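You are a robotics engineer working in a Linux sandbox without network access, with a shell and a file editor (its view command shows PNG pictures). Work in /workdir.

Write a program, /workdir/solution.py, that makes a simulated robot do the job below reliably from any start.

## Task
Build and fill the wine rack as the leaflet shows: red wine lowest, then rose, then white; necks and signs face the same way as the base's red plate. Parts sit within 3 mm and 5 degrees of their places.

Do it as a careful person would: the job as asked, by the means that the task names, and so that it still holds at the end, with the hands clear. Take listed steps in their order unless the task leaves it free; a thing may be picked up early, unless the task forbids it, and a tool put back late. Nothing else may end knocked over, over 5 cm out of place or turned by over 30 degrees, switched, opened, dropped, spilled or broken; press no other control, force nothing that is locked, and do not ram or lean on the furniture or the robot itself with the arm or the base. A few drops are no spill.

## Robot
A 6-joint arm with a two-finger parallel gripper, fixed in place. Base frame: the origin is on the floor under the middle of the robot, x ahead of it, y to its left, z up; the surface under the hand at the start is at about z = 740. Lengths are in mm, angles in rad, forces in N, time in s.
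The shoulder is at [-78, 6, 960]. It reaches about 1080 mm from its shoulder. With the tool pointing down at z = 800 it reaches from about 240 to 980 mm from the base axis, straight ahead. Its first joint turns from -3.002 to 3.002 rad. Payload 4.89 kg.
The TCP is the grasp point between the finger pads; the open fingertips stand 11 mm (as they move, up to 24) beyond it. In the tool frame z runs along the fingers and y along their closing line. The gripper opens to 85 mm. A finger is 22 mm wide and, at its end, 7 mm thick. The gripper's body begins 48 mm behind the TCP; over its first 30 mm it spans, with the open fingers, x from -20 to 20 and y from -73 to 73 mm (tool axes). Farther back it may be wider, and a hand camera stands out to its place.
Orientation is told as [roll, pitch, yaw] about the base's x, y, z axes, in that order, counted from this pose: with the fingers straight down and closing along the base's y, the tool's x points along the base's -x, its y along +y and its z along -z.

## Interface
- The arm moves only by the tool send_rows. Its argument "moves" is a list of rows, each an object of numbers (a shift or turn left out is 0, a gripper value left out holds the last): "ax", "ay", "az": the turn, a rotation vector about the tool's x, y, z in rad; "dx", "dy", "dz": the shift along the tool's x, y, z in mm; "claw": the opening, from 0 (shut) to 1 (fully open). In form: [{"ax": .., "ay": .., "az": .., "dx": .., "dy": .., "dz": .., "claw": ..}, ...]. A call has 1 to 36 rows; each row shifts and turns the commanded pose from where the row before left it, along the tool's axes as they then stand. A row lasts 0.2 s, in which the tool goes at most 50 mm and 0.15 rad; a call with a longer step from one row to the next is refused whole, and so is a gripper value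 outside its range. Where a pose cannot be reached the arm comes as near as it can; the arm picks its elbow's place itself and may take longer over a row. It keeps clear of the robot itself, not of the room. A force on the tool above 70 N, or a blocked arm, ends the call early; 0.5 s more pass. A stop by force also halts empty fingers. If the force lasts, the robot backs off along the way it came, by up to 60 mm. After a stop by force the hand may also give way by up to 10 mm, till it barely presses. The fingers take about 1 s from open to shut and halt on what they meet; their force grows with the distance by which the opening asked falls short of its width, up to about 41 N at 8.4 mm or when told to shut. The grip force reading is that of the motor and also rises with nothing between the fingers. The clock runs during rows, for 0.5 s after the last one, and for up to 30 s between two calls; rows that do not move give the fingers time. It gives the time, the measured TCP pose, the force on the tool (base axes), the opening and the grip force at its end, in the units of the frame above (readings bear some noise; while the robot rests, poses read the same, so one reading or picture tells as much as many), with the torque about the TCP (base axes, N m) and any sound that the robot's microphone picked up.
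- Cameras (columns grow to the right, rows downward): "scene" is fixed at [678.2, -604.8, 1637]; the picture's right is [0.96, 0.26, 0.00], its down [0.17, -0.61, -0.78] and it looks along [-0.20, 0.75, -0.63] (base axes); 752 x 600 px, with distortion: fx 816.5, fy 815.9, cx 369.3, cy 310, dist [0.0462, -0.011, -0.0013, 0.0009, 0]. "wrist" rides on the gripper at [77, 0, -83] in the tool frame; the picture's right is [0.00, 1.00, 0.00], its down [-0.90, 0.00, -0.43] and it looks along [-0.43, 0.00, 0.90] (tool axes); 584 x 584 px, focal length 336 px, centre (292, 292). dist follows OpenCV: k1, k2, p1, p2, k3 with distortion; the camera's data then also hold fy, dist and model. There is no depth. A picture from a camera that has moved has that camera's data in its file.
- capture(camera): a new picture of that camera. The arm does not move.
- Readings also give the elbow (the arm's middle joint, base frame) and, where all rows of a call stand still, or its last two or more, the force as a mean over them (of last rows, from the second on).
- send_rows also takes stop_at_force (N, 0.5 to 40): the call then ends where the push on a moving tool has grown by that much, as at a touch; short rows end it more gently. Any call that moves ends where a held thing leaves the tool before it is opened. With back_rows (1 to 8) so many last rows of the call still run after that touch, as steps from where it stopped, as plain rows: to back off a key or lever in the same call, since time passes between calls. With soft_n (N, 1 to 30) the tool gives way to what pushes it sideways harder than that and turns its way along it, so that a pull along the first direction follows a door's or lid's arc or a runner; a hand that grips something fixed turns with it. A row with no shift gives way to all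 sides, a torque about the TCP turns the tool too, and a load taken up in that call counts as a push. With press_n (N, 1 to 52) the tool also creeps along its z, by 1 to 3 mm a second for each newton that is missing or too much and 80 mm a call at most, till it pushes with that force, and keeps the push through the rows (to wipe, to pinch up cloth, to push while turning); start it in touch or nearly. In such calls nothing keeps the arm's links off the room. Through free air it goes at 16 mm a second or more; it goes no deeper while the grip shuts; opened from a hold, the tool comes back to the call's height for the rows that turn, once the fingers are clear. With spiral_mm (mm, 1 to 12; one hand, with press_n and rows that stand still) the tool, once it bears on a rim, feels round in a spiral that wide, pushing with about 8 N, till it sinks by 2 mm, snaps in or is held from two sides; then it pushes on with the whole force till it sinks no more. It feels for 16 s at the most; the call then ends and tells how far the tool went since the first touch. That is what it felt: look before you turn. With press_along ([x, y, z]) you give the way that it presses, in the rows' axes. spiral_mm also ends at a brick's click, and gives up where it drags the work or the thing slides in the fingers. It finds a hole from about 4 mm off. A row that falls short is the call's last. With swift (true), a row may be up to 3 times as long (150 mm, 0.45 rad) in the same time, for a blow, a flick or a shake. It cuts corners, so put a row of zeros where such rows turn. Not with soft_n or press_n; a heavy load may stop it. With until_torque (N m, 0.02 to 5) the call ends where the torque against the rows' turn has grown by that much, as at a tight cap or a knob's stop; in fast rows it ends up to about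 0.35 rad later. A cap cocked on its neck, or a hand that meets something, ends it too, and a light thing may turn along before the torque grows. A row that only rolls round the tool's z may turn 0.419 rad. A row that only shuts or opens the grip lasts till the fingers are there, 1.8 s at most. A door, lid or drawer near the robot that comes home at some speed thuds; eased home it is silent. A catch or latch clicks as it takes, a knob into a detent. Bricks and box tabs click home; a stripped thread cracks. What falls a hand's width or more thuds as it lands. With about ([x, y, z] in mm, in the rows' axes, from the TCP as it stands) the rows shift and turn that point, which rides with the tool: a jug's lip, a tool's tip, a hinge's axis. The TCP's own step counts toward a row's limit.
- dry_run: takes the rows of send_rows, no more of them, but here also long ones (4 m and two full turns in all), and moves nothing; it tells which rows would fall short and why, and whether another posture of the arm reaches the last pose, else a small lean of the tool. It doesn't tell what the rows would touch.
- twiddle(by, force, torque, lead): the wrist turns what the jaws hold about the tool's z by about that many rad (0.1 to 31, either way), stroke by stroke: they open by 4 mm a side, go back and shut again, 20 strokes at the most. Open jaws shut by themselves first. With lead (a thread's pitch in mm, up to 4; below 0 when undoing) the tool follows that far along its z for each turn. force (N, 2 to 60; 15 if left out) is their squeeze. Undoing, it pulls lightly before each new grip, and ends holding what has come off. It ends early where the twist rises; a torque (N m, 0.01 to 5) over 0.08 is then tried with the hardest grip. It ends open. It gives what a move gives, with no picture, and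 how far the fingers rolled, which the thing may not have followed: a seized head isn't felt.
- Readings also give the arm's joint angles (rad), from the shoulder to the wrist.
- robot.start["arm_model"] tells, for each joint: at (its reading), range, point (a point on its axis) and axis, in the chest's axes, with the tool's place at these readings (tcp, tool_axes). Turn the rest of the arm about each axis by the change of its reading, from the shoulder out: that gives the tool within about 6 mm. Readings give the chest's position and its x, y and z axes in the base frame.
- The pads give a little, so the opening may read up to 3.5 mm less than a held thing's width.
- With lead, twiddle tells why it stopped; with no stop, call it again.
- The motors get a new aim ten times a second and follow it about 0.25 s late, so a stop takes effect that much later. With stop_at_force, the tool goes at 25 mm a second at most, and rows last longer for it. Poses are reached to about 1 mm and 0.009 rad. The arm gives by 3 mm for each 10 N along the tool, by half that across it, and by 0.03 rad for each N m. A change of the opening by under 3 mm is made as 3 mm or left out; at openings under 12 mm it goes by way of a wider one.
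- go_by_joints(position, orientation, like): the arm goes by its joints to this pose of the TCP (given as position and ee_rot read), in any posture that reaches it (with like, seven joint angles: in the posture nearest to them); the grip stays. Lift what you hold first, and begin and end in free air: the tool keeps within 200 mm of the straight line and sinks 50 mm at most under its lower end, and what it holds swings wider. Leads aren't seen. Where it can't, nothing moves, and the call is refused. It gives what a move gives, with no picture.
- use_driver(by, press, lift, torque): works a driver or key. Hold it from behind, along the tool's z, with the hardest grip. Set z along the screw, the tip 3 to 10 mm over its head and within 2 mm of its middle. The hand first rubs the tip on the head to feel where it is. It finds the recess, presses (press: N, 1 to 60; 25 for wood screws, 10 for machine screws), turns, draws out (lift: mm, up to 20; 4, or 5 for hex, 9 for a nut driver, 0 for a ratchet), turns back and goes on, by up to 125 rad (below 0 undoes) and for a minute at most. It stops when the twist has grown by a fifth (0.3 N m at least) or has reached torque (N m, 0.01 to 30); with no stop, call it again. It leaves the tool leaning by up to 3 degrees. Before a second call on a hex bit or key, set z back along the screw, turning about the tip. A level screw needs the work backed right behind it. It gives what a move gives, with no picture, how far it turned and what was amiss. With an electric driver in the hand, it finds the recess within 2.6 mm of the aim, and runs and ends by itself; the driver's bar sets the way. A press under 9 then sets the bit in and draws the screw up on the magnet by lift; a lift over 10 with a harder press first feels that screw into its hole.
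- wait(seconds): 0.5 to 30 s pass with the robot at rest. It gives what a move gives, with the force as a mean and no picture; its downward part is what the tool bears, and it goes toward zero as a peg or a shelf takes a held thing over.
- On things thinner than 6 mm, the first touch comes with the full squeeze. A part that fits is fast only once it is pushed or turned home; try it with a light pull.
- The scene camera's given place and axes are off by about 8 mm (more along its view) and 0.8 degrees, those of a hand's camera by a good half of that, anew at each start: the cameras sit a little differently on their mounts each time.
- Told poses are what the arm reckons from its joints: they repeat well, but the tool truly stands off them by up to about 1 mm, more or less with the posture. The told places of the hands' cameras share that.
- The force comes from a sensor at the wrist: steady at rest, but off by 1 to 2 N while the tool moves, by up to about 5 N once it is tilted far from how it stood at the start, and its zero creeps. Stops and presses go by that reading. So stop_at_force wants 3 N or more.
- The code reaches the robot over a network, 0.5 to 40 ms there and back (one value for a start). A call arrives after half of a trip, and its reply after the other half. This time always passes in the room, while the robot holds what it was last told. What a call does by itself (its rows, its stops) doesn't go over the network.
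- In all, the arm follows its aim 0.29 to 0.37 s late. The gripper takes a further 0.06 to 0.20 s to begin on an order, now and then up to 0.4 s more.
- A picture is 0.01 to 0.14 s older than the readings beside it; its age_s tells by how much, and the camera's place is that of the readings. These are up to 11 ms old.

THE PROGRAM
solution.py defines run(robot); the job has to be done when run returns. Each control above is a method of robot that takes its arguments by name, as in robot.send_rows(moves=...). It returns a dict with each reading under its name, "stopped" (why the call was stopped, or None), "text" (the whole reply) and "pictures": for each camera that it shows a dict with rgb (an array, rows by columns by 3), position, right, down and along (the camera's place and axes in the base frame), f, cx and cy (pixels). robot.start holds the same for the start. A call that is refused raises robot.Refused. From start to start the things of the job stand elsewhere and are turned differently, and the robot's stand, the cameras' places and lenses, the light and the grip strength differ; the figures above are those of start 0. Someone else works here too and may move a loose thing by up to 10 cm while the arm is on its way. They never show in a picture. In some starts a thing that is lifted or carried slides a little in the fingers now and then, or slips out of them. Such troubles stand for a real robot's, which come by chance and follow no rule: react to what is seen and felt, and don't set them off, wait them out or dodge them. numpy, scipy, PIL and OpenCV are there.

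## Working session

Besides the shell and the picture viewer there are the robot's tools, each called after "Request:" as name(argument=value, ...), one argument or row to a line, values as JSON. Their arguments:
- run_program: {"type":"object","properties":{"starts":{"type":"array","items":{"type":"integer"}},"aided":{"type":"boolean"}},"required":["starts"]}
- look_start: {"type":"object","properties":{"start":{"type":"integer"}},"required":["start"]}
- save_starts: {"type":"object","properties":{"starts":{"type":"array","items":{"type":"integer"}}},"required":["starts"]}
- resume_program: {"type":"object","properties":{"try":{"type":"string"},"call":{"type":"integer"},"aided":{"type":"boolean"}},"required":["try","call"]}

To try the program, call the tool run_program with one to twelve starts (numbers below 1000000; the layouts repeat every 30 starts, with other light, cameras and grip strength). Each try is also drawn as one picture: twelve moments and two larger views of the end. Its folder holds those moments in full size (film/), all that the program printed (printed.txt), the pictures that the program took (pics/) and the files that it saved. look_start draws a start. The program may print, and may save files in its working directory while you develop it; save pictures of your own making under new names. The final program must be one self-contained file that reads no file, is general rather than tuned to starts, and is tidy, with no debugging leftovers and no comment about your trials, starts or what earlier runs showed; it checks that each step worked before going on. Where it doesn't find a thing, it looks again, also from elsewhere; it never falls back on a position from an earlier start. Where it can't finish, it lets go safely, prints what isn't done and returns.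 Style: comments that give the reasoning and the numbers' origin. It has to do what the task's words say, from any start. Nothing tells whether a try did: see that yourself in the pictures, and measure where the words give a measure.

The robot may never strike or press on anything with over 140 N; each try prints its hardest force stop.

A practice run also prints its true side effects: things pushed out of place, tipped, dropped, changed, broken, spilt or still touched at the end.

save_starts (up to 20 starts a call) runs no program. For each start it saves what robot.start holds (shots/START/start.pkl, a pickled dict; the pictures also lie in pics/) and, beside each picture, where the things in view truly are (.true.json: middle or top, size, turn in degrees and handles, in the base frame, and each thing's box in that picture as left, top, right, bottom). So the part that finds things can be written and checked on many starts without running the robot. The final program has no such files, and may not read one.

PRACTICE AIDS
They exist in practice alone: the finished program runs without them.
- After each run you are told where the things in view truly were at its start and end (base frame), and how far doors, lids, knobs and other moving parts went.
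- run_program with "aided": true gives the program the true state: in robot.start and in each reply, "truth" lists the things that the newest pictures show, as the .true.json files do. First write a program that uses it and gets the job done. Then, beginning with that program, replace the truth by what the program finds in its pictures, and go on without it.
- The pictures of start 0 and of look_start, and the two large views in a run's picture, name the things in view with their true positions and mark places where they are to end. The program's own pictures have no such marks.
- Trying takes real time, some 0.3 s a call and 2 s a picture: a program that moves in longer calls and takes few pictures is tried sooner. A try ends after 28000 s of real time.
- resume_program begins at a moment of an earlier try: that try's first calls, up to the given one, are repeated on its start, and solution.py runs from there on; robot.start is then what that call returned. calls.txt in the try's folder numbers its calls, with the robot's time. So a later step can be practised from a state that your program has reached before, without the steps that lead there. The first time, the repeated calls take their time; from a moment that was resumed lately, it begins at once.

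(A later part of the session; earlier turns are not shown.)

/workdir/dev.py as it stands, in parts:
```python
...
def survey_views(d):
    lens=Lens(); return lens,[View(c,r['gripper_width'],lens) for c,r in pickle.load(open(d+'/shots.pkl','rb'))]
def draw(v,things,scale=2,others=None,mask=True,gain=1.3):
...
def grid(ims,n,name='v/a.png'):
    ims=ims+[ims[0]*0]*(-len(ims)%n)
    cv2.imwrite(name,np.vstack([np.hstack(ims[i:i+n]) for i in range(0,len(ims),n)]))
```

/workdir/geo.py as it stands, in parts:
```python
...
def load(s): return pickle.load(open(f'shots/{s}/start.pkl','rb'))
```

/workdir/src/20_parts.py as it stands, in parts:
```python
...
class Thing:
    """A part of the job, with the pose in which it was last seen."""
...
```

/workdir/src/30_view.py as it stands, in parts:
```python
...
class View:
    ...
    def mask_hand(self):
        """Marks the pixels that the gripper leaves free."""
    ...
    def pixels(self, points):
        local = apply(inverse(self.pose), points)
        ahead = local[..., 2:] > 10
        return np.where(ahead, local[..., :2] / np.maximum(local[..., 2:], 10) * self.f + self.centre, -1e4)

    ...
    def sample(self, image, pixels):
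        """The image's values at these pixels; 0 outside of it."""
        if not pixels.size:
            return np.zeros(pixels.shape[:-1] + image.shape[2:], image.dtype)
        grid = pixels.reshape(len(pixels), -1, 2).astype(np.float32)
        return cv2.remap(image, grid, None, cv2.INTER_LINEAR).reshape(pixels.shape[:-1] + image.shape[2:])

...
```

```bash
cd /workdir && cat src/20_parts.py src/30_view.py
```

```text
# ---------------------------------------------------------------- the parts

# Sizes were measured in rectified side views. A part's origin is the middle of
# its underside; x runs along it, y through its thickness and z up.
THICK = 16.0
NOTCH_HALF, NOTCH_DEEP, CHAMFER = 8.6, 6.0, 2.0
BOARD_X, RAIL_Y, CRADLE_X = 92.0, 55.0, 40.0  # where boards, rails and bottles lie in the rack
BOTTLE_R, CAP_R, BOTTLE_LENGTH, CAP_FROM, SHOULDER_FROM = 26.0, 14.0, 188.0, 148.0, 115.0
BOTTLE_SIDE = np.array([(0, BOTTLE_R), (SHOULDER_FROM, BOTTLE_R), (130, 22), (142, CAP_R),
                        (BOTTLE_LENGTH, CAP_R)])


def notch(x, mouth, floor):
    """Outline of a chamfered notch, from left to right."""
    lead = mouth + np.sign(floor - mouth) * CHAMFER
    half = [(NOTCH_HALF + CHAMFER, mouth), (NOTCH_HALF + 1e-3, lead), (NOTCH_HALF, floor)]
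    return [(x - d, z) for d, z in half] + [(x + d, z) for d, z in half[::-1]]


def cradle(half):
    return [(CRADLE_X - d, z) for d, z in half[::-1]] + [(CRADLE_X + d, z) for d, z in half]


def mirrored(half):
    return np.array([(-x, z) for x, z in half[::-1]] + half, float)


class Prism:
    """A slab cut to an upper and a lower outline (each given for x > 0)."""

    def __init__(self, upper, lower, thick=THICK, pose=np.eye(4)):
        self.upper, self.lower, self.pose = mirrored(upper), mirrored(lower), pose
        self.low = np.array([self.lower[0, 0], -thick / 2, self.lower[:, 1].min()])
        self.high = np.array([self.lower[-1, 0], thick / 2, self.upper[:, 1].max()])
        ring = np.vstack([self.lower, self.upper[::-1]])
        ring = np.c_[ring[:, 0], np.zeros(len(ring)), ring[:, 1]]
        after = np.roll(ring, -1, 0)
        outward = unit(np.cross(EY, after - ring))
        edges = []  # each as two ends and the normals of its two faces
        for a, b, face, before in zip(ring, after, outward, np.roll(outward, 1, 0)):
            side = EY * thick / 2
            edges += [(a + side, b + side, face, EY), (a - side, b - side, face, -EY)]
            if face @ before < 0.8:  # a flatter crease does not show
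                edges.append((a - side, a + side, face, before))
        self.edges = np.array(edges) @ pose[:3, :3].T
        self.edges[:, :2] += pose[:3, 3]

    def hides(self, eye, points, grown):
        """Which of the points lie behind this slab (all in the part's axes)."""
        into = inverse(self.pose)
        eye, way = apply(into, eye), apply(into, points) - apply(into, eye)
        way[np.abs(way) < 1e-9] = 1e-9
        cuts = np.array([(self.low - grown - eye) / way, (self.high + grown - eye) / way])
        enter, leave = np.maximum(cuts.min(0).max(1), 0), np.minimum(cuts.max(0).min(1), 1)
        hidden = enter < leave
        steps = enter[hidden, None] + (leave - enter)[hidden, None] * np.linspace(0, 1, 16)
        x = eye[0] + steps * way[hidden, :1]
        z = eye[2] + steps * way[hidden, 2:]
        under = np.minimum(np.interp(x - grown, *self.upper.T), np.interp(x + grown, *self.upper.T))
        over = np.maximum(np.interp(x - grown, *self.lower.T), np.interp(x + grown, *self.lower.T))
        hidden[hidden] = ((z < under + grown) & (z > over - grown)).any(1)
        return hidden


def bar(half, height, notch_x, top):
    return [Prism(top + [(half, height)], notch(notch_x, 0, NOTCH_DEEP) + [(half, 0)])]


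PLATE = 18.0  # the base's plate, without its two cleats
PRISMS = {
    "oak rail": bar(118, 36, BOARD_X, cradle([(5.5, 22), (15.5, 27), (23, 36)]) + notch(BOARD_X, 36, 30)),
    "dark rail": bar(118, 44, BOARD_X, cradle([(3.7, 34), (10, 37.5), (13.7, 44)]) + notch(BOARD_X, 44, 30)),
    "side board": bar(81, 66, RAIL_Y, notch(RAIL_Y, 66, 60)),
    "red sign": bar(118, 34, BOARD_X, []),
    "black sign": bar(118, 76, BOARD_X, []),
    "base": [Prism([(125, PLATE)], [(125, 0)], 180)] + [
        Prism(notch(RAIL_Y, 36, 30) + [(81, 36)], [(81, PLATE)], pose=level_frame(x, 0, 0, np.pi / 2))
        for x in (-BOARD_X, BOARD_X)],
}
WINES = ("red wine", "rose wine", "white wine")


class Thing:
    """A part of the job, with the pose in which it was last seen."""

    def __init__(self, kind, pose):
        self.kind, self.pose = kind, pose
        self.is_bottle = kind in WINES
        if self.is_bottle:
            self.low = np.array([-BOTTLE_R, -BOTTLE_R, 0])
            self.high = np.array([BOTTLE_R, BOTTLE_R, BOTTLE_LENGTH])
        else:
            self.low, self.high = PRISMS[kind][0].low, PRISMS[kind][0].high.copy()
            self.high[2] = PRISMS[kind][-1].high[2]

    @property
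    def middle(self):
        return apply(self.pose, (self.low + self.high) / 2)

    def corners(self):
        return apply(self.pose, list(itertools.product(*zip(self.low, self.high))))

    def distance(self, points):
        """How far the points are outside of it; below zero inside."""
        p = apply(inverse(self.pose), points)
        if self.is_bottle:
            out = np.stack([norm(p[..., :2]) - np.interp(p[..., 2], *BOTTLE_SIDE.T),
                            np.abs(p[..., 2] - BOTTLE_LENGTH / 2) - BOTTLE_LENGTH / 2], -1)
        else:
            out = np.maximum(self.low - p, p - self.high)
        return norm(np.maximum(out, 0)) + np.minimum(out.max(-1), 0)

    def hides(self, eye, points, grown):
        """Which points the thing, grown by so much, hides from the eye."""
        way = unit(points - eye)
        along = way @ (self.middle - eye)
        near = norm(self.middle - eye - way * along[:, None]) < norm(self.high - self.low) / 2 + 5
        hidden = np.zeros(len(points), bool)
        if not near.any():
            return hidden
        if self.is_bottle:
            reach = np.minimum(along[near, None] + np.linspace(-100, 100, 41), norm(points[near] - eye)[:, None])
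            hidden[near] = (self.distance(eye + way[near, None] * reach[..., None]) < grown).any(1)
        else:
            into = inverse(self.pose)
            for prism in PRISMS[self.kind]:
                hidden[near] |= prism.hides(apply(into, eye), apply(into, points[near]), grown)
        return hidden

    def outline(self, eye, pitch):
        """Points on the edges that face the eye, `pitch` rad apart, and their directions."""
        eye = apply(inverse(self.pose), eye)
        if self.is_bottle:
            ends = bottle_edges(eye)
        else:
            edges = np.vstack([prism.edges for prism in PRISMS[self.kind]])
            facing = np.einsum("ijk,ik->ij", edges[:, 2:], eye - edges[:, 0]) > 0
            ends = edges[facing.any(1), :2]
        span = ends[:, 1] - ends[:, 0]
        count = np.round(norm(unit(ends[:, 1] - eye) - unit(ends[:, 0] - eye)) / pitch).astype(int)
        edge = np.repeat(np.arange(len(ends)), count)
        share = (np.arange(len(edge)) - (np.cumsum(count) - count)[edge] + 0.5) / count[edge]
        points = ends[edge, 0] + span[edge] * share[:, None]
        return apply(self.pose, points), unit(span[edge]) @ self.pose[:3, :3].T


def bottle_edges(eye):
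    """The contours of body and cap and their rims, as short lines in the bottle's axes."""
    toward, far = np.arctan2(eye[1], eye[0]), np.hypot(eye[0], eye[1])

    def at(radius, angle, z):
        return radius * np.cos(toward + angle), radius * np.sin(toward + angle), z

    lines = []
    for radius, z0, z1 in ((BOTTLE_R, 6, SHOULDER_FROM - 3), (CAP_R, CAP_FROM + 1, BOTTLE_LENGTH - 2)):
        if far > radius + 2:
            edge = np.arccos(radius / far)
            lines += [(at(radius, a, z0), at(radius, a, z1)) for a in (-edge, edge)]
    # The foot's and the top's rim are rounded, so their contour lies a little inside.
    for radius, z in ((BOTTLE_R - 1, 1), (CAP_R, CAP_FROM), (CAP_R - 0.4, BOTTLE_LENGTH - 0.4)):
        angles = np.linspace(-np.pi, np.pi, 13)
        lines += [(at(radius * 1.03, a, z), at(radius * 1.03, b, z)) for a, b in zip(angles, angles[1:])]
    return np.array(lines)


# ---------------------------------------------------------------- the hand and its camera

# The camera's pose in the tool frame, as the pictures' data give it.
MOUNT = frame((77.95, -0.7, -82.77), np.array([(0, 1, 0), (-0.9027, 0, -0.4303), (-0.4303, 0, 0.9027)]).T)
MOUNT[:3, :3] = turn(turn_of(MOUNT[:3, :3]))
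MOUNT_SPREAD = np.array([4.0] * 3 + [0.007] * 3)  # the task: a good half of 8 mm and 0.8 degrees
MAX_OPENING = 85.0


def fingertip(opening):
    """How far the tips stand beyond the TCP: they swing on links 57.5 mm long."""
    return np.sqrt(57.5 ** 2 - (opening / 2 - 5.5) ** 2) - 33.0


def hand_boxes(opening):
    """The gripper as boxes (low and high corner in the tool frame), from side views of it."""
    tip, w = fingertip(opening), opening / 2
    finger = [((-11, w, tip - 20), (11, w + 8, tip)),  # the pad
              ((-11, w, tip - 38), (11, w + 12, tip - 20)),
              ((-14, w + 1, tip - 50), (14, w + 22, tip - 38)),  # the knuckle
              ((-14, w + 14, tip - 62), (14, w + 33, tip - 43))]
    for share in np.linspace(0, 1, 5):  # the inner and the outer link, each as a chain of boxes
        y, z = (1 - share) * (w + 8) + share * 14, (1 - share) * (tip - 46) - share * 66
        finger.append(((-20, y - 7, z - 7), (20, y + 7, z + 6)))
        y, z = (1 - share) * (w + 25) + share * (w / 2 + 44), (1 - share) * (tip - 55) - share * 88
        finger.append(((-14, y - 9, z - 7), (14, y + 8, z + 7)))
    other = [((a[0], -b[1], a[2]), (b[0], -a[1], b[2])) for a, b in finger]
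    body = [((-20, -24, -60), (20, 24, -48)), ((-20, -42, -100), (20, 42, -60)),  # the palm
            ((-58, -17, -130), (-28, 17, -80))]  # a box opposite the camera
    return np.array(finger + other + body, float)


class View:
    """A picture of the hand camera, with what is needed to measure in it."""

    def __init__(self, picture, opening, lens):
        self.lens = lens
        self.rgb = picture["rgb"].astype(np.float32)
        self.smooth = cv2.GaussianBlur(self.rgb, (0, 0), 0.8)
        self.f, self.centre = picture["f"], np.array([picture["cx"], picture["cy"]]) - 0.5
        axes = np.array([picture["right"], picture["down"], picture["along"]]).T
        self.told = frame(picture["position"], turn(turn_of(axes)))
        self.tool = self.told @ inverse(MOUNT)
        self.sway = np.eye(4)  # this one posture's share of the arm's error
        self.opening = opening
        self.mask_hand()

    @property
    def pose(self):
        return self.told @ self.lens.offset @ self.sway

    @property
    def eye(self):
        return self.pose[:3, 3]

    def mask_hand(self):
        """Marks the pixels that the gripper leaves free."""
        free = np.ones(self.rgb.shape[:2], np.uint8)
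        pad = self.lens.doubt
        for low, high in hand_boxes(self.opening):
            corners = apply(self.tool, list(itertools.product(*zip(low - pad, high + pad))))
            local = apply(inverse(self.pose), corners)
            pixels = local[:, :2] / np.maximum(local[:, 2:], 5) * self.f + self.centre
            cv2.fillConvexPoly(free, cv2.convexHull(pixels.round().astype(np.int32)), 0)
        free[[0, 1, -2, -1]] = 0
        free[:, [0, 1, -2, -1]] = 0
        self.free = free

    def pixels(self, points):
        local = apply(inverse(self.pose), points)
        ahead = local[..., 2:] > 10
        return np.where(ahead, local[..., :2] / np.maximum(local[..., 2:], 10) * self.f + self.centre, -1e4)

    def rays(self, pixels):
        flat = (np.asarray(pixels, float) - self.centre) / self.f
        return np.concatenate([flat, np.ones(flat.shape[:-1] + (1,))], -1) @ self.pose[:3, :3].T

    def on_plane(self, pixels, z):
        rays = self.rays(pixels)
        return self.eye + rays * ((z - self.eye[2]) / np.minimum(rays[..., 2], -1e-3))[..., None]

    def sample(self, image, pixels):
        """The image's values at these pixels; 0 outside of it."""
        if not pixels.size:
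            return np.zeros(pixels.shape[:-1] + image.shape[2:], image.dtype)
        grid = pixels.reshape(len(pixels), -1, 2).astype(np.float32)
        return cv2.remap(image, grid, None, cv2.INTER_LINEAR).reshape(pixels.shape[:-1] + image.shape[2:])

    def sees(self, points, blockers=(), grown=1.5):
        """Which points lie in the picture, behind neither the hand nor these things."""
        seen = self.sample(self.free, self.pixels(points)) > 0
        for thing in blockers:
            if seen.any():
                seen[seen] = ~thing.hides(self.eye, points[seen], grown)
        return seen


class Lens:
    """What is known about how the camera truly sits on its mount."""

    def __init__(self):
        self.offset = np.eye(4)
        self.doubt = 9.0  # mm by which the hand may show beside its expected place


def twist_frame(twist):
    return frame(twist[:3], turn(twist[3:]))


def calibrate_by_features(lens, views):
    """First estimate of the mount: rays to the same feature must meet.

    The pictures are taken with the hand turned to different sides, which sets
    the mount's error apart from the features' unknown places.
    """
    sift = cv2.SIFT_create(contrastThreshold=0.015)
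    found = [sift.detectAndCompute(cv2.cvtColor(v.rgb.astype(np.uint8), cv2.COLOR_RGB2GRAY), v.free)
             for v in views]
    pairs = []
    for i, j in itertools.combinations(range(len(views)), 2):
        if norm(views[i].eye - views[j].eye) > 400 or min(len(found[i][0]), len(found[j][0])) < 2:
            continue
        for best, second in cv2.BFMatcher().knnMatch(found[i][1], found[j][1], k=2):
            if best.distance < 0.75 * second.distance:
                pairs.append((i, j, *found[i][0][best.queryIdx].pt, *found[j][0][best.trainIdx].pt))
    if len(pairs) < 30:
        return
    pairs = np.array(pairs)
    told = np.array([v.told for v in views])
    sights = [(told[pairs[:, k].astype(int)],
               unit(np.c_[(pairs[:, 2 + 2 * k:4 + 2 * k] - views[0].centre) / views[0].f, np.ones(len(pairs))]))
              for k in (0, 1)]

    def misses(twist):
        """By how many pixels each pair of rays misses, and how far away they pass."""
        (a, u), (b, v) = [((p @ twist_frame(twist))[:, :3, 3],
                           np.einsum("nij,nj->ni", (p @ twist_frame(twist))[:, :3, :3], ray)) for p, ray in sights]
        across = np.cross(u, v)
        depth = np.sum(np.cross(b - a, v) * across, 1) / np.maximum(norm(across) ** 2, 1e-9)
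        return np.sum((b - a) * unit(across), 1) / np.maximum(depth, 100) * views[0].f, depth

    twist = np.zeros(6)
    for scale in (4.0, 1.5, 0.7):
        miss, depth = misses(twist)
        good = (np.abs(miss) < 5 * scale) & (depth > 200) & (depth < 1600)
        twist = least_squares(lambda t: np.r_[misses(t)[0][good], scale * t / MOUNT_SPREAD], twist,
                              loss="cauchy", f_scale=scale, x_scale=MOUNT_SPREAD).x
    lens.offset = twist_frame(twist)
```

```bash
cd /workdir && cat src/40_fit.py dev.py e4.py tr.py
```

```text
# ---------------------------------------------------------------- fitting edges

STEP = 0.5  # pixels between the samples across an edge
# How far a pose may be expected to lie off, as a shift and a turn in level axes.
ON_TABLE = np.array([20, 20, 1e-3, 1e-6, 1e-6, 0.2])
IN_PLACE = np.array([3, 3, 3, 0.03, 0.03, 0.03])
SWAY = np.array([0.3] * 3 + [0.001] * 3)  # the told poses' error, from posture to posture


class Trace:
    """The picture's contrast across a thing's expected edges."""

    def __init__(self, view, thing, others, reach):
        self.view, self.thing = view, thing
        points, along = thing.outline(view.eye, 4 / view.f)
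        seen = view.sees(points, [t for t in others if t is not thing], 0.5)
        points, along = points[seen], along[seen]
        seen = ~thing.hides(view.eye, points + 1.5 * unit(view.eye - points), -0.3)
        points, along = points[seen], along[seen]
        self.points, self.along = points, along
        self.pixels = pixels = view.pixels(points)
        tangent = unit(view.pixels(points + along) - pixels)
        self.normal = normal = tangent[:, ::-1] * [1, -1]
        # Pixels across the edge for each mm that its point moves.
        depth = (points - view.eye) @ view.pose[:3, 2]
        slant = np.sum(normal * (pixels - view.centre), 1) / view.f
        self.pull = np.c_[normal, -slant] @ view.pose[:3, :3].T * (view.f / depth)[:, None]
        # Two edges under 3 pixels apart blur into each other.
        apart = pixels[None] - pixels[:, None]
        aside = np.abs(np.einsum("ijk,ik->ij", apart, normal))
        beside = np.abs(np.einsum("ijk,ik->ij", apart, tangent)) < 2.5
        self.clean = ~(beside & (aside > 0.5) & (aside < 2.8) & (np.abs(tangent @ tangent.T) > 0.8)).any(1)
        half = int(reach / STEP) + 1
        self.offsets = np.arange(-half, half + 1) * STEP
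        wide = np.arange(-half - 1, half + 2) * STEP
        line = pixels[:, None] + normal[:, None] * wide[:, None]
        colours = sum(view.sample(view.smooth, line + k * tangent[:, None]) for k in (-1.2, 0, 1.2)) / 3
        self.slope = norm(colours[:, 2:] - colours[:, :-2]) * (view.sample(view.free, line[:, 1:-1]) > 0)
        # Contrast counts relative to the brightness, and levels off, so that dark parts count as well.
        floor = 1.5 + 0.035 * norm(colours[:, 1:-1])
        self.contrast = self.slope ** 2 / (self.slope ** 2 + floor ** 2)

    def lever(self, origin):
        """Pixels across each edge for a shift and a turn about the origin."""
        return np.c_[self.pull, np.cross(self.points - origin, self.pull)]

    def peaks(self, width):
        """Where the edges truly are (pixels off), and how much each one counts."""
        slope = self.slope
        top = (slope[:, 1:-1] >= slope[:, :-2]) & (slope[:, 1:-1] > slope[:, 2:])
        merit = top * np.sqrt(slope[:, 1:-1]) * np.exp(-0.5 * (self.offsets[1:-1] / width) ** 2)
        rows, best = np.arange(len(slope)), merit.argmax(1) + 1
        a, b, c = slope[rows, best - 1], slope[rows, best], slope[rows, best + 1]
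        offset = self.offsets[best] + STEP * 0.5 * (a - c) / np.minimum(a - 2 * b + c, -1e-6)
        found = top[rows, best - 1] & (a > 0) & (c > 0)
        return np.where(found, offset, 0), found * self.contrast[rows, best]


def moved(pose, twist, origin):
    """The pose after a turn about the origin and a shift, both in base axes."""
    axes = turn(twist[3:])
    return frame(origin + twist[:3] + axes @ (pose[:3, 3] - origin), axes @ pose[:3, :3])


def snap(group, views, others, ranges, axes):
    """Moves a rigid group to where its edges have the most contrast.

    `ranges` maps up to three of the six freedoms (in `axes`) to how far each is
    searched. All edges move together, so a neighbouring edge can't lead astray.
    """
    origin = np.mean([t.middle for t in group], 0)
    near = min(norm(v.eye - origin) for v in views)
    span = sum(r * (1 if k < 3 else 120) for k, r in ranges.items())
    traces = [Trace(v, t, others, min(span * v.f / near, 45) + 2) for v in views for t in group]
    traces = [t for t in traces if len(t.points)]
    if not traces:
        return
    pixel = near / views[0].f  # mm
    grids = [np.linspace(-r, r, 2 * int(np.clip(r * (1 if k < 3 else 100) / pixel / 1.2, 1, 12)) + 1)
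             for k, r in ranges.items()]
    tries = np.zeros((np.prod([len(g) for g in grids]), 6), np.float32)
    tries[:, list(ranges)] = list(itertools.product(*grids))
    tries = tries @ np.kron(np.eye(2), axes.T).astype(np.float32)
    score = np.zeros(len(tries))
    for trace in traces:
        worth = cv2.GaussianBlur((trace.contrast * trace.slope ** 0.25).astype(np.float32), (7, 1), 1.2)
        column = trace.lever(origin).astype(np.float32) @ tries.T / STEP + len(trace.offsets) // 2
        column = np.clip(column + 0.5, 0, len(trace.offsets) - 1).astype(np.int32)
        score += np.take_along_axis(worth, column, 1).sum(0)
    for thing in group:
        thing.pose = moved(thing.pose, tries[score.argmax()].astype(float), origin)


def refine(groups, views, others, spread, axes=np.eye(3), lens=None, widths=(2.5, 1.5, 1.0)):
    """Least-squares fit of rigid groups of things to their edges in the views.

    `spread` holds each group to its present pose, along `axes`. With `lens`, the
    camera's mount and each view's own small error are fitted as well.
    """
    count = len(groups) + (1 + len(views) if lens else 0)
    into = np.kron(np.eye(2), axes)
    stiffness = np.zeros((6 * count, 6 * count))
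    total = np.zeros((count, 6))
    for k in range(count):
        block = (into @ np.diag(spread ** -2.0) @ into.T if k < len(groups)
                 else np.diag((MOUNT_SPREAD if k == len(groups) else SWAY) ** -2.0))
        stiffness[6 * k:6 * k + 6, 6 * k:6 * k + 6] = block
    if lens:
        total[len(groups)] = np.r_[lens.offset[:3, 3], turn_of(lens.offset[:3, :3])]
    for width in widths:
        origins = [np.mean([t.middle for t in group], 0) for group in groups]
        terms = []
        for (g, group), (v, view) in itertools.product(enumerate(groups), enumerate(views)):
            for thing in group:
                trace = Trace(view, thing, others, 2 * width + 1)
                if len(trace.points) < 3:
                    continue
                offset, weight = trace.peaks(width)
                lever, blocks = trace.lever(origins[g]), [g]
                if lens:
                    camera = -trace.lever(view.eye) @ np.kron(np.eye(2), view.pose[:3, :3])
                    lever, blocks = np.c_[lever, camera, camera], [g, len(groups), len(groups) + 1 + v]
                index = (6 * np.array(blocks)[:, None] + np.arange(6)).ravel()
                terms.append((index, lever, offset, weight * np.where(trace.clean, 1, 0.05)))
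        step = np.zeros(6 * count)
        for scale in np.array([1, 0.5, 0.3, 0.3]) * width:  # outliers lose their weight step by step
            left, right = stiffness.copy(), -stiffness @ total.ravel()
            for index, lever, offset, weight in terms:
                weight = weight / (1 + ((offset - lever @ step[index]) / scale) ** 2) ** 2
                left[np.ix_(index, index)] += lever.T @ (lever * weight[:, None])
                right[index] += lever.T @ (weight * offset)
            step = np.linalg.solve(left, right)
        step = step.reshape(count, 6)
        total += step
        for group, twist, origin in zip(groups, step, origins):
            for thing in group:
                thing.pose = moved(thing.pose, twist, origin)
        if lens:
            lens.offset = twist_frame(total[len(groups)])
            for view, twist in zip(views, total[len(groups) + 1:]):
                view.sway = twist_frame(twist)


def support(thing, views, others):
    """The share of a thing's edges that show where expected, and how many were checked.

    Lengthwise and crosswise edges count half each: a part that has moved along
    itself still has its long edges in place.
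    """
    hits, lengthwise = [], []
    for view in views:
        trace = Trace(view, thing, others, 3)
        if len(trace.points):
            offset, weight = trace.peaks(1.0)
            allowed = np.maximum(0.9, 0.6 * norm(trace.pull))
            hits.append(((np.abs(offset) < allowed) & (weight > 0.3))[trace.clean])
            lengthwise.append((np.abs(trace.along @ thing.pose[:3, 2 if thing.is_bottle else 0]) > 0.5)[trace.clean])
    if not hits:
        return 0.0, 0
    hits, lengthwise = np.concatenate(hits), np.concatenate(lengthwise)
    shares = [hits[pick].mean() for pick in (lengthwise, ~lengthwise) if pick.sum() >= 3]
    return (float(np.mean(shares)) if shares else 0.0), len(hits)


import pickle,glob,time,sys
exec(''.join(open(f).read() for f in sorted(glob.glob('/workdir/src/*.py'))))
np.set_printoptions(precision=3,suppress=True,linewidth=200)
from tr import truth
NAMES={'rack base':'base','dark neck rail':'dark rail','oak bottle rail':'oak rail','pale side board':'side board','red wine quarter bottle':'red wine','rose wine quarter bottle':'rose wine','white wine quarter bottle':'white wine','price sign':'red sign'}
def true_things(s):
    return [Thing(NAMES[t['name']],level_frame(*t['centre'][:2],740,np.radians(t['yaw']))) for t in truth(s%30)]
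def survey_views(d):
    lens=Lens(); return lens,[View(c,r['gripper_width'],lens) for c,r in pickle.load(open(d+'/shots.pkl','rb'))]
def draw(v,things,scale=2,others=None,mask=True,gain=1.3):
    im=cv2.resize(np.clip(v.rgb[:,:,::-1]*gain,0,255).astype('u1'),None,fx=scale,fy=scale,interpolation=cv2.INTER_CUBIC)
    for t in things:
        P,D=t.outline(v.eye,3/v.f)
        if not len(P): continue
        ok=v.sees(P,[o for o in (others or things) if o is not t],0)&~t.hides(v.eye,P+unit(v.eye-P)*1.5,-.3)
        for p in (v.pixels(P[ok])+.5)*scale-.5: cv2.circle(im,(int(p[0]*16),int(p[1]*16)),10,(255,255,0),-1,cv2.LINE_AA,4)
    if mask:
        cs,_=cv2.findContours(cv2.resize(v.free,None,fx=scale,fy=scale,interpolation=cv2.INTER_NEAREST),cv2.RETR_LIST,cv2.CHAIN_APPROX_NONE); cv2.drawContours(im,cs,-1,(0,0,255),1)
    return im
def grid(ims,n,name='v/a.png'):
    ims=ims+[ims[0]*0]*(-len(ims)%n)
    cv2.imwrite(name,np.vstack([np.hstack(ims[i:i+n]) for i in range(0,len(ims),n)]))
import pickle
MOUNT=frame([77,0,-83.],Rotation.from_matrix(np.array([[0,1,0],[-0.9023,0,-0.4311],[-0.4311,0,0.9023]]).T).as_matrix())
def run(robot):
    st={'r':robot.start}
    def tool(): r=st['r']; return frame(r['position'],Rotation.from_euler('xyz',r['ee_rot']).as_matrix()@DOWN)
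    def follow(poses):
        a=tool(); rows=[]
        for b in poses:
            d,an=gap(a,b); n=int(max(1,np.ceil(d/48),np.ceil(an/.14))); a0=a
            for i in range(n):
                c=blend(a0,b,(i+1)/n); s=inverse(a)@c; a=c
                rows.append(dict(zip(('dx','dy','dz','ax','ay','az'),[*s[:3,3],*turn_of(s[:3,:3])])))
        for i in range(0,len(rows),36):
            st['r']=robot.send_rows(moves=rows[i:i+36])
            if st['r']['stopped']: print(st['r']['stopped'])
    def go(P):
        qa,qb=joints_for(tool()),joints_for(P)
        n=int(np.ceil(np.max(np.abs(qb-qa)/[.05,.06,.08,.12,.12,.12])))+1
        follow([arm_points(qa+(qb-qa)*(i+1)/n)[0] for i in range(n)])
    shots=[]; seen=[]
    def snap():
        c=robot.capture(camera='wrist')['pictures']['wrist']; shots.append((c,st['r']))
        im=cv2.GaussianBlur(c['rgb'][:330].astype('f4'),(0,0),1.5)+3
        L=np.log(im); a=L[...,1]-L[...,0]; b=L[...,1]-L[...,2]
        m=((a+b>.2)&(a>0)&(b>0)&(im[...,1]>40)).astype('u1')
        m=cv2.morphologyEx(m,cv2.MORPH_OPEN,np.ones((13,13)))
        v,u=np.nonzero(m[::6,::6]); 
        r=np.c_[(u*6-292)/c['f'],(v*6-292)/c['f'],np.ones(len(u))]@np.array([c['right'],c['down'],c['along']])
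        p=c['position']+r*((740-c['position'][2])/r[:,2])[:,None]
        seen.extend(p[:,:2])
    cand=[]
    for ring,(rad,spin,tilt) in enumerate([(420,0,.14),(620,1.3,0),(820,2.6,0)]):
        for k,az in enumerate(np.arange(-2.5,2.5,190/rad)+.05*ring):
            eye=np.array([60+rad*np.cos(az),rad*np.sin(az),1250 if ring else 1270])
            R=turn(EZ*(az-spin*(1 if ring!=1 or k%2 else -1)*(-1 if ring==2 else 1)))@turn(EY*tilt)@DOWN
            P=frame(eye-R@MOUNT[:3,3],R)
            if joints_for(P) is not None: cand.append((eye,P,130 if ring==0 else 30 if ring==1 else -20))
    P=tool(); follow([shifted(P,[0,0,1150-P[2,3]])])
    e=min(cand,key=lambda c:norm(c[0][:2]-P[:2,3]))
    while True:
        cand=[c for c in cand if c is not e]
        go(e[1]); snap()
        hull=cv2.convexHull(np.array(seen,'f4'))
        ok=[c for c in cand if cv2.pointPolygonTest(hull,tuple(c[0][:2]),True)>-c[2]]
        if not ok: break
        q=joints_for(tool())
        e=min(ok,key=lambda c:norm((joints_for(c[1])-q)*[3,2,2,1,1,.5]))
    print(len(shots))
    pickle.dump(shots,open('shots.pkl','wb'))
import json,pickle,numpy as np
def truth(s):
    out={}
    for c in ('scene','wrist'):
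        for t in json.load(open(f'shots/{s}/pics/000_{c}.true.json'))['things']:
            out[(t['name'],tuple(t['centre']))]=t
    return list(out.values())
if __name__=='__main__':
    names={}
    for s in range(30):
        T=truth(s)
        for t in T: names.setdefault(t['name'],set()).add((tuple(t['size']),tuple(t['foot_top_z']),tuple(sorted(t.keys()))))
        b=[t for t in T if t['name']=='rack base']
        print(s,len(T),[(t['centre'],t['yaw']) for t in b], [(t['name'],t['centre'],t['yaw']) for t in T if not any(k in t['name'] for k in ('rail','side','bottle','base'))])
    for k,v in names.items(): print(k,[x[:2] for x in v], set(x[2] for x in v))
```

View /workdir/start0/pics/000_scene.png

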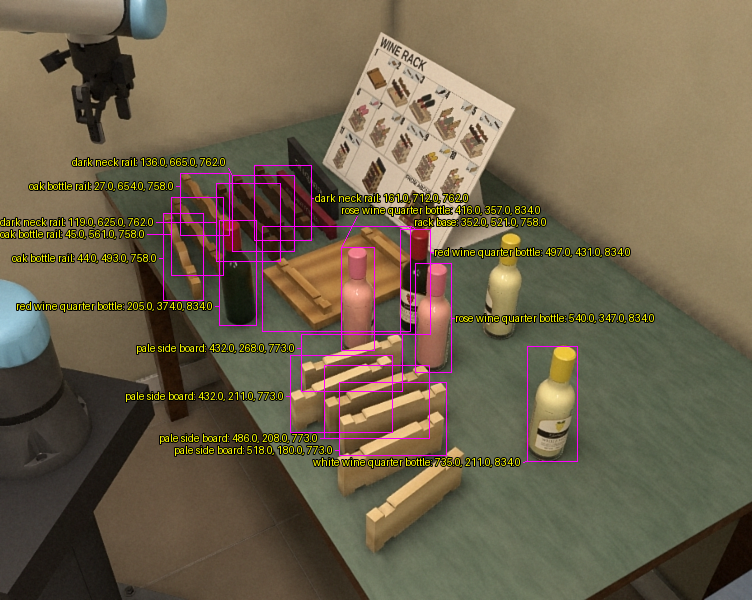

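```bash
cd /workdir && cat > t2.py <<'E'
from dev import *
cal=pickle.load(open('cal.pkl','rb'))
s=int(sys.argv[1])
lens,views=survey_views(f'runs/009_start{s}')
lens.offset=cal[s][0]; lens.doubt=2
things=[Thing(k,p) for k,p in cal[s][2]]
print(len(views),len(things))
for v in views: v.mask_hand()
grid([cv2.resize(draw(v,things,1),(400,400),interpolation=cv2.INTER_AREA) for v in views],4)
E
python t2.py 30; ls runs; cat shots/0/pics/000_scene.true.json | head -c 1500
```

```text
21 16
002_start1
004_start0
005_start0
006_start0
007_start1
008_start29
009_start30
009_start31
009_start34
009_start40
009_start42
009_start43
009_start46
009_start49
009_start54
009_start59
{"time_s": 0.0, "things": [{"name": "rack base", "centre": [352.0, 521.0, 758.0], "size": [250.0, 180.0, 36.0], "yaw": -131.0, "tilt": 0, "foot_top_z": [740.0, 776.0], "box": [262, 226, 410, 331]}, {"name": "dark neck rail", "centre": [119.0, 625.0, 762.0], "size": [236.0, 16.0, 44.0], "yaw": -42.0, "tilt": 0, "foot_top_z": [740.0, 784.0], "box": [216, 183, 280, 261]}, {"name": "oak bottle rail", "centre": [44.0, 493.0, 758.0], "size": [236.0, 16.0, 36.0], "yaw": -53.0, "tilt": 0, "foot_top_z": [740.0, 776.0], "box": [163, 213, 203, 300]}, {"name": "red wine quarter bottle", "centre": [205.0, 374.0, 834.0], "size": [52.0, 52.0, 188.0], "yaw": -144.0, "tilt": 0, "foot_top_z": [740.0, 928.0], "box": [219, 220, 256, 325]}, {"name": "red wine quarter bottle", "centre": [497.0, 431.0, 834.0], "size": [52.0, 52.0, 188.0], "yaw": -12.0, "tilt": 0, "foot_top_z": [740.0, 928.0], "box": [400, 229, 430, 334]}, {"name": "pale side board", "centre": [432.0, 268.0, 773.0], "size": [162.0, 16.0, 66.0], "yaw": 41.0, "tilt": 0, "foot_top_z": [740.0, 806.0], "box": [301, 334, 402, 391]}, {"name": "pale side board", "centre":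 [432.0, 211.0, 773.0], "size": [162.0, 16.0, 66.0], "yaw": 45.0, "tilt": 0, "foot_top_z": [740.0, 806.0], "box": [290, 355, 392, 432]}, {"name": "dark neck rail", "centre": [136.0, 665.0, 762.0], "size": [236.0, 16.0, 44.0], "yaw": -43.0, "tilt": 0, "foot_top_z": [740.0, 784.0], "box": [232, 175, 294, 251]}, {"name": "oak bottle rail", "centre": [45.0, 561.0, 758.0], "size
```

View /workdir/v/a.png

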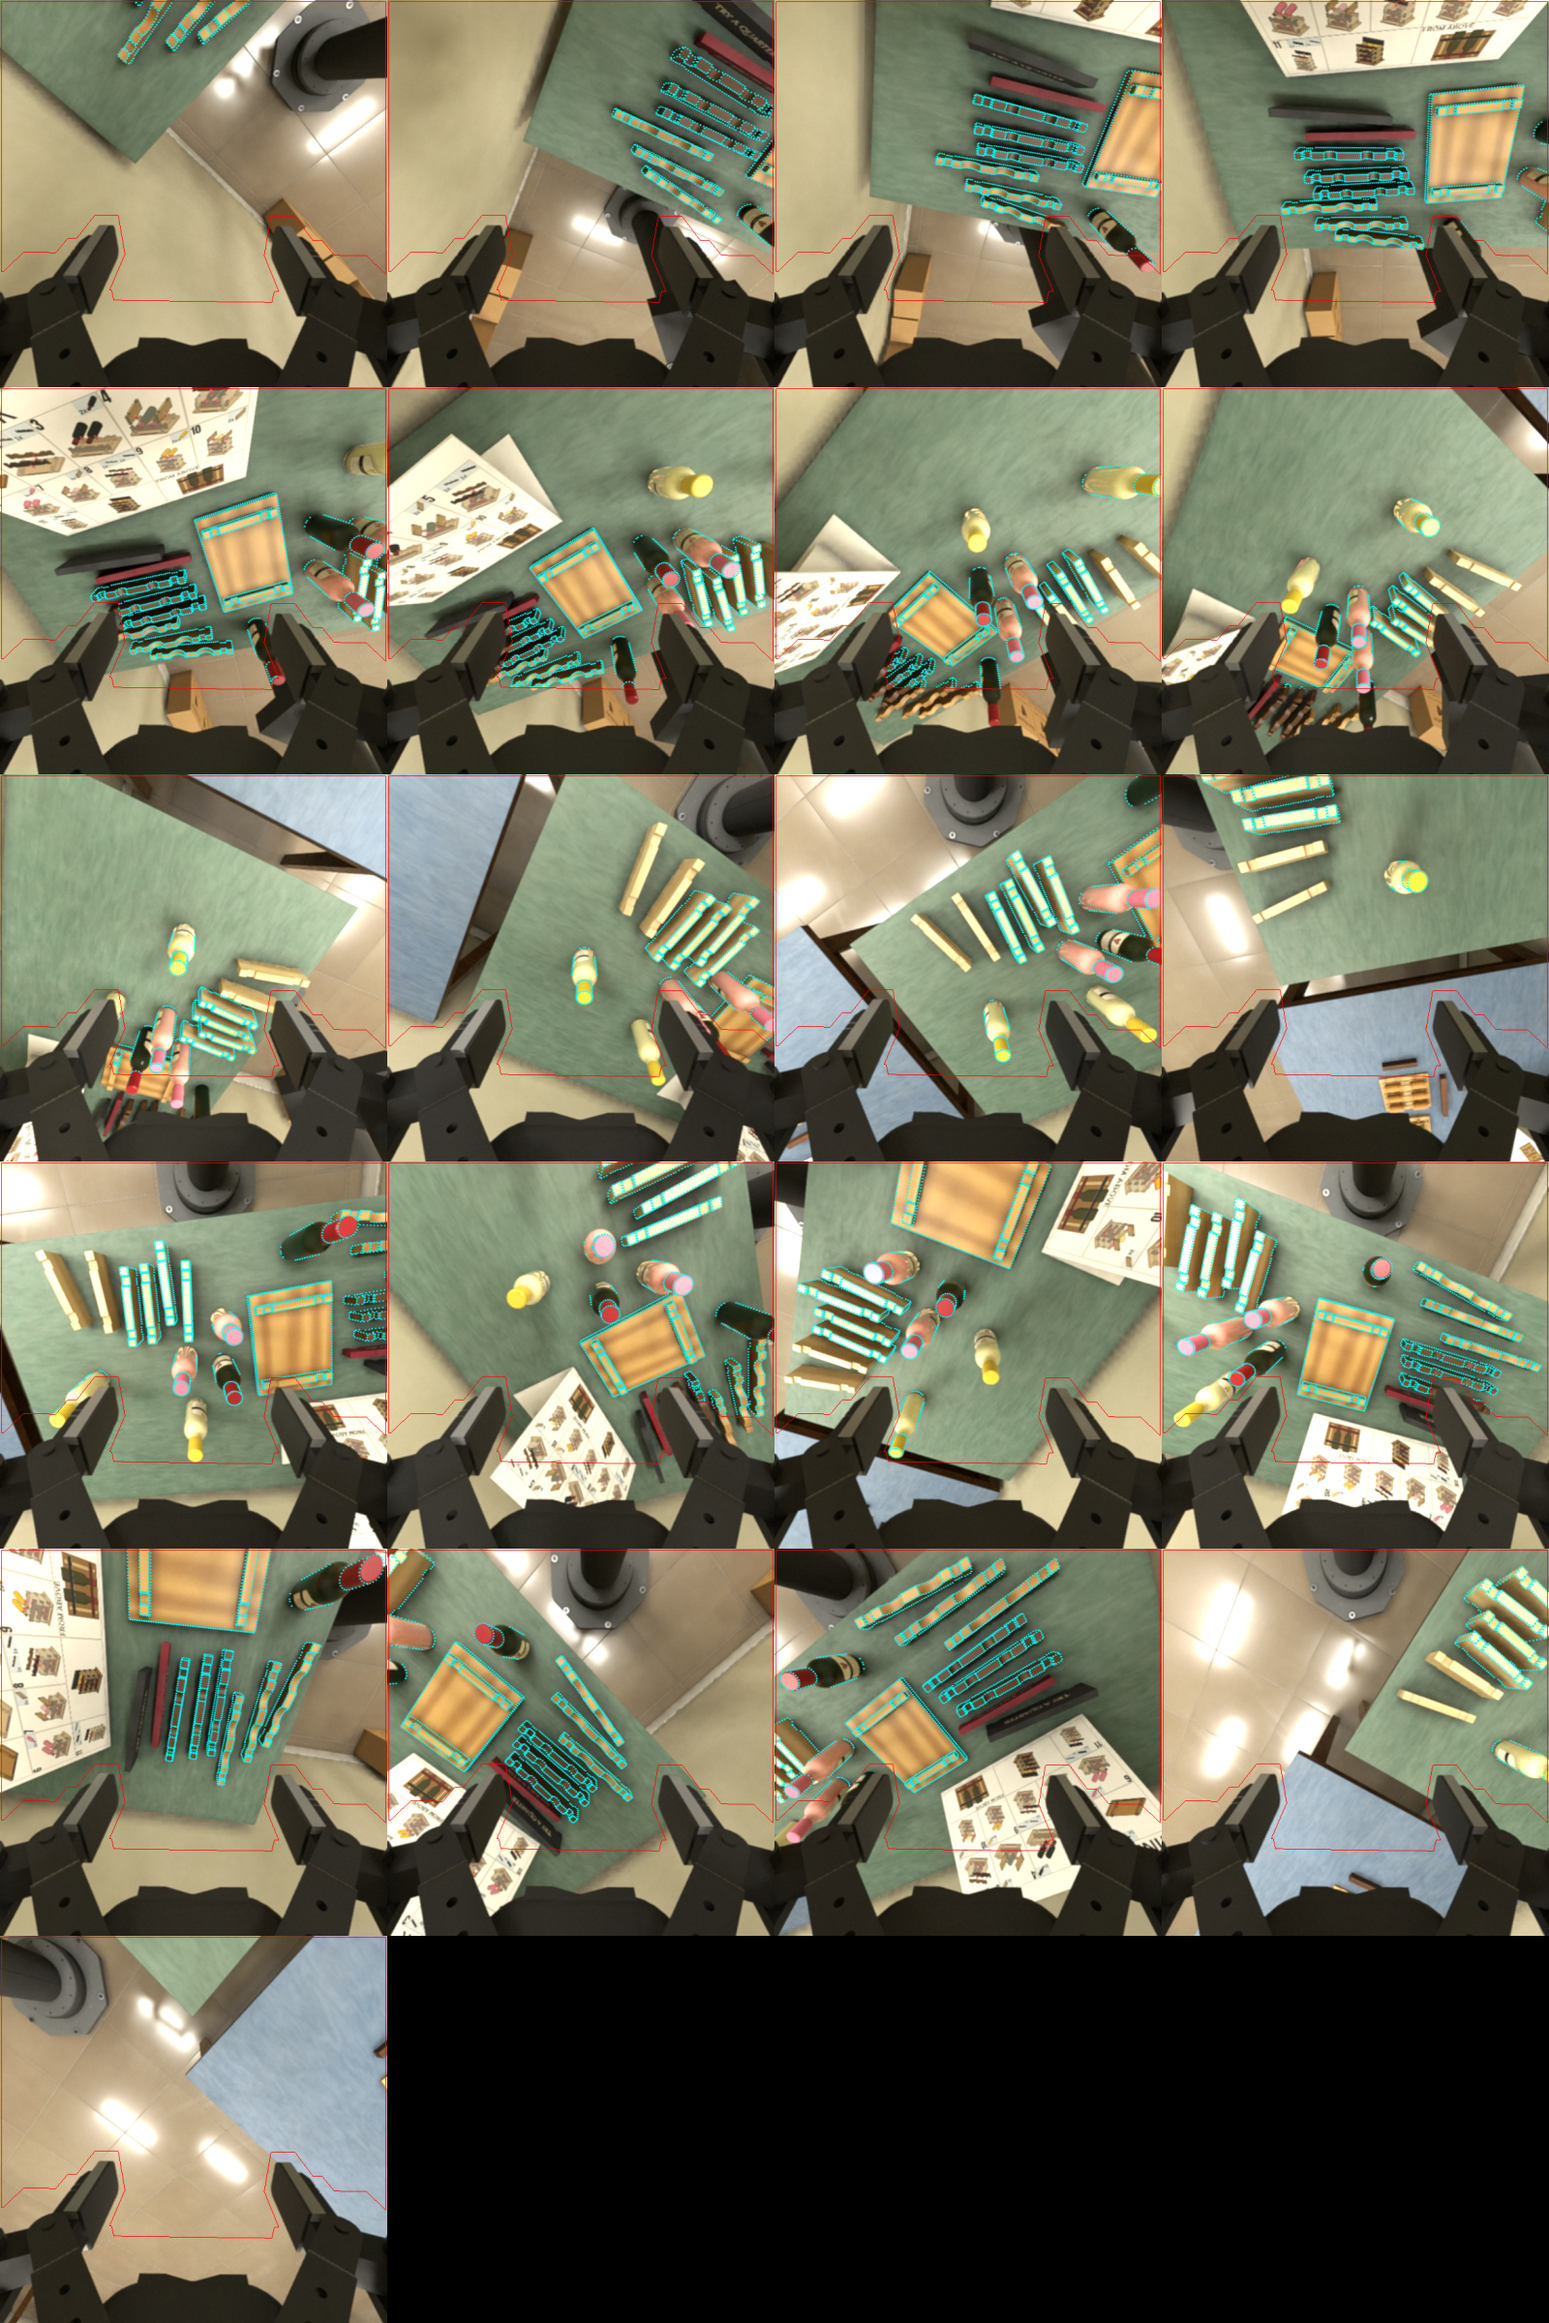

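```bash
cd /workdir && cat > t3.py <<'E'
from dev import *
cal=pickle.load(open('cal.pkl','rb'))
def tones(v):
    L=np.log(cv2.GaussianBlur(v.rgb,(0,0),1.0)+3)
    return np.dstack([L[...,1]-L[...,0],L[...,1]-L[...,2],L[...,1]])
ims=[]
for s in map(int,sys.argv[1:]):
    lens,views=survey_views(f'runs/009_start{s}')
    lens.offset=cal[s][0]; lens.doubt=2
    T=[tones(v) for v in views]
    allp=np.vstack([t[v.free>0][::20] for t,v in zip(T,views)])
    m=(allp[:,0]+allp[:,1]>.2)&(allp[:,0]>0)&(allp[:,1]>0)&(allp[:,2]>3.7)
    c=np.median(allp[m],0); print(s,c,np.exp(c[2]))
    xs=np.arange(-400,1100,2.);ys=np.arange(-700,1100,2.)
    X,Y=np.meshgrid(xs,ys); 
    G=np.dstack([X,Y,X*0+740])
    best=[];
    for v,t in zip(views,T):
        d=t-c
        sig=0.035+1.2/np.exp(t[...,2])
        p=np.exp(-.5*(np.minimum(d[...,0],0)**2+.3*np.maximum(d[...,0],0)**2+.3*d[...,1]**2)/sig**2)*(d[...,2]>-1.3)*(d[...,2]<.6)*v.free
        best.append(v.sample(p.astype('f4'),v.pixels(G)))
    best=np.sort(best,0)
    im=(best[-1]*.6+best[-2]*.4)
    ok=np.argwhere(cv2.erode((im>.7).astype('u1'),np.ones((9,9)))); a,b=ok.min(0),ok.max(0)
    im=im[a[0]:b[0],a[1]:b[1]][::-1]
    out=np.zeros((700,700),'u1'); im=im[:700,:700]; out[:im.shape[0],:im.shape[1]]=im*255
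    ims.append(out)
grid(ims,2)
E
python t3.py 30 31 34 40
```

```text
30 [0.109 0.206 4.716] 111.677284
31 [0.174 0.162 4.574] 96.95216
34 [0.105 0.214 4.454] 85.96682
40 [0.109 0.19  4.76 ] 116.7685
```

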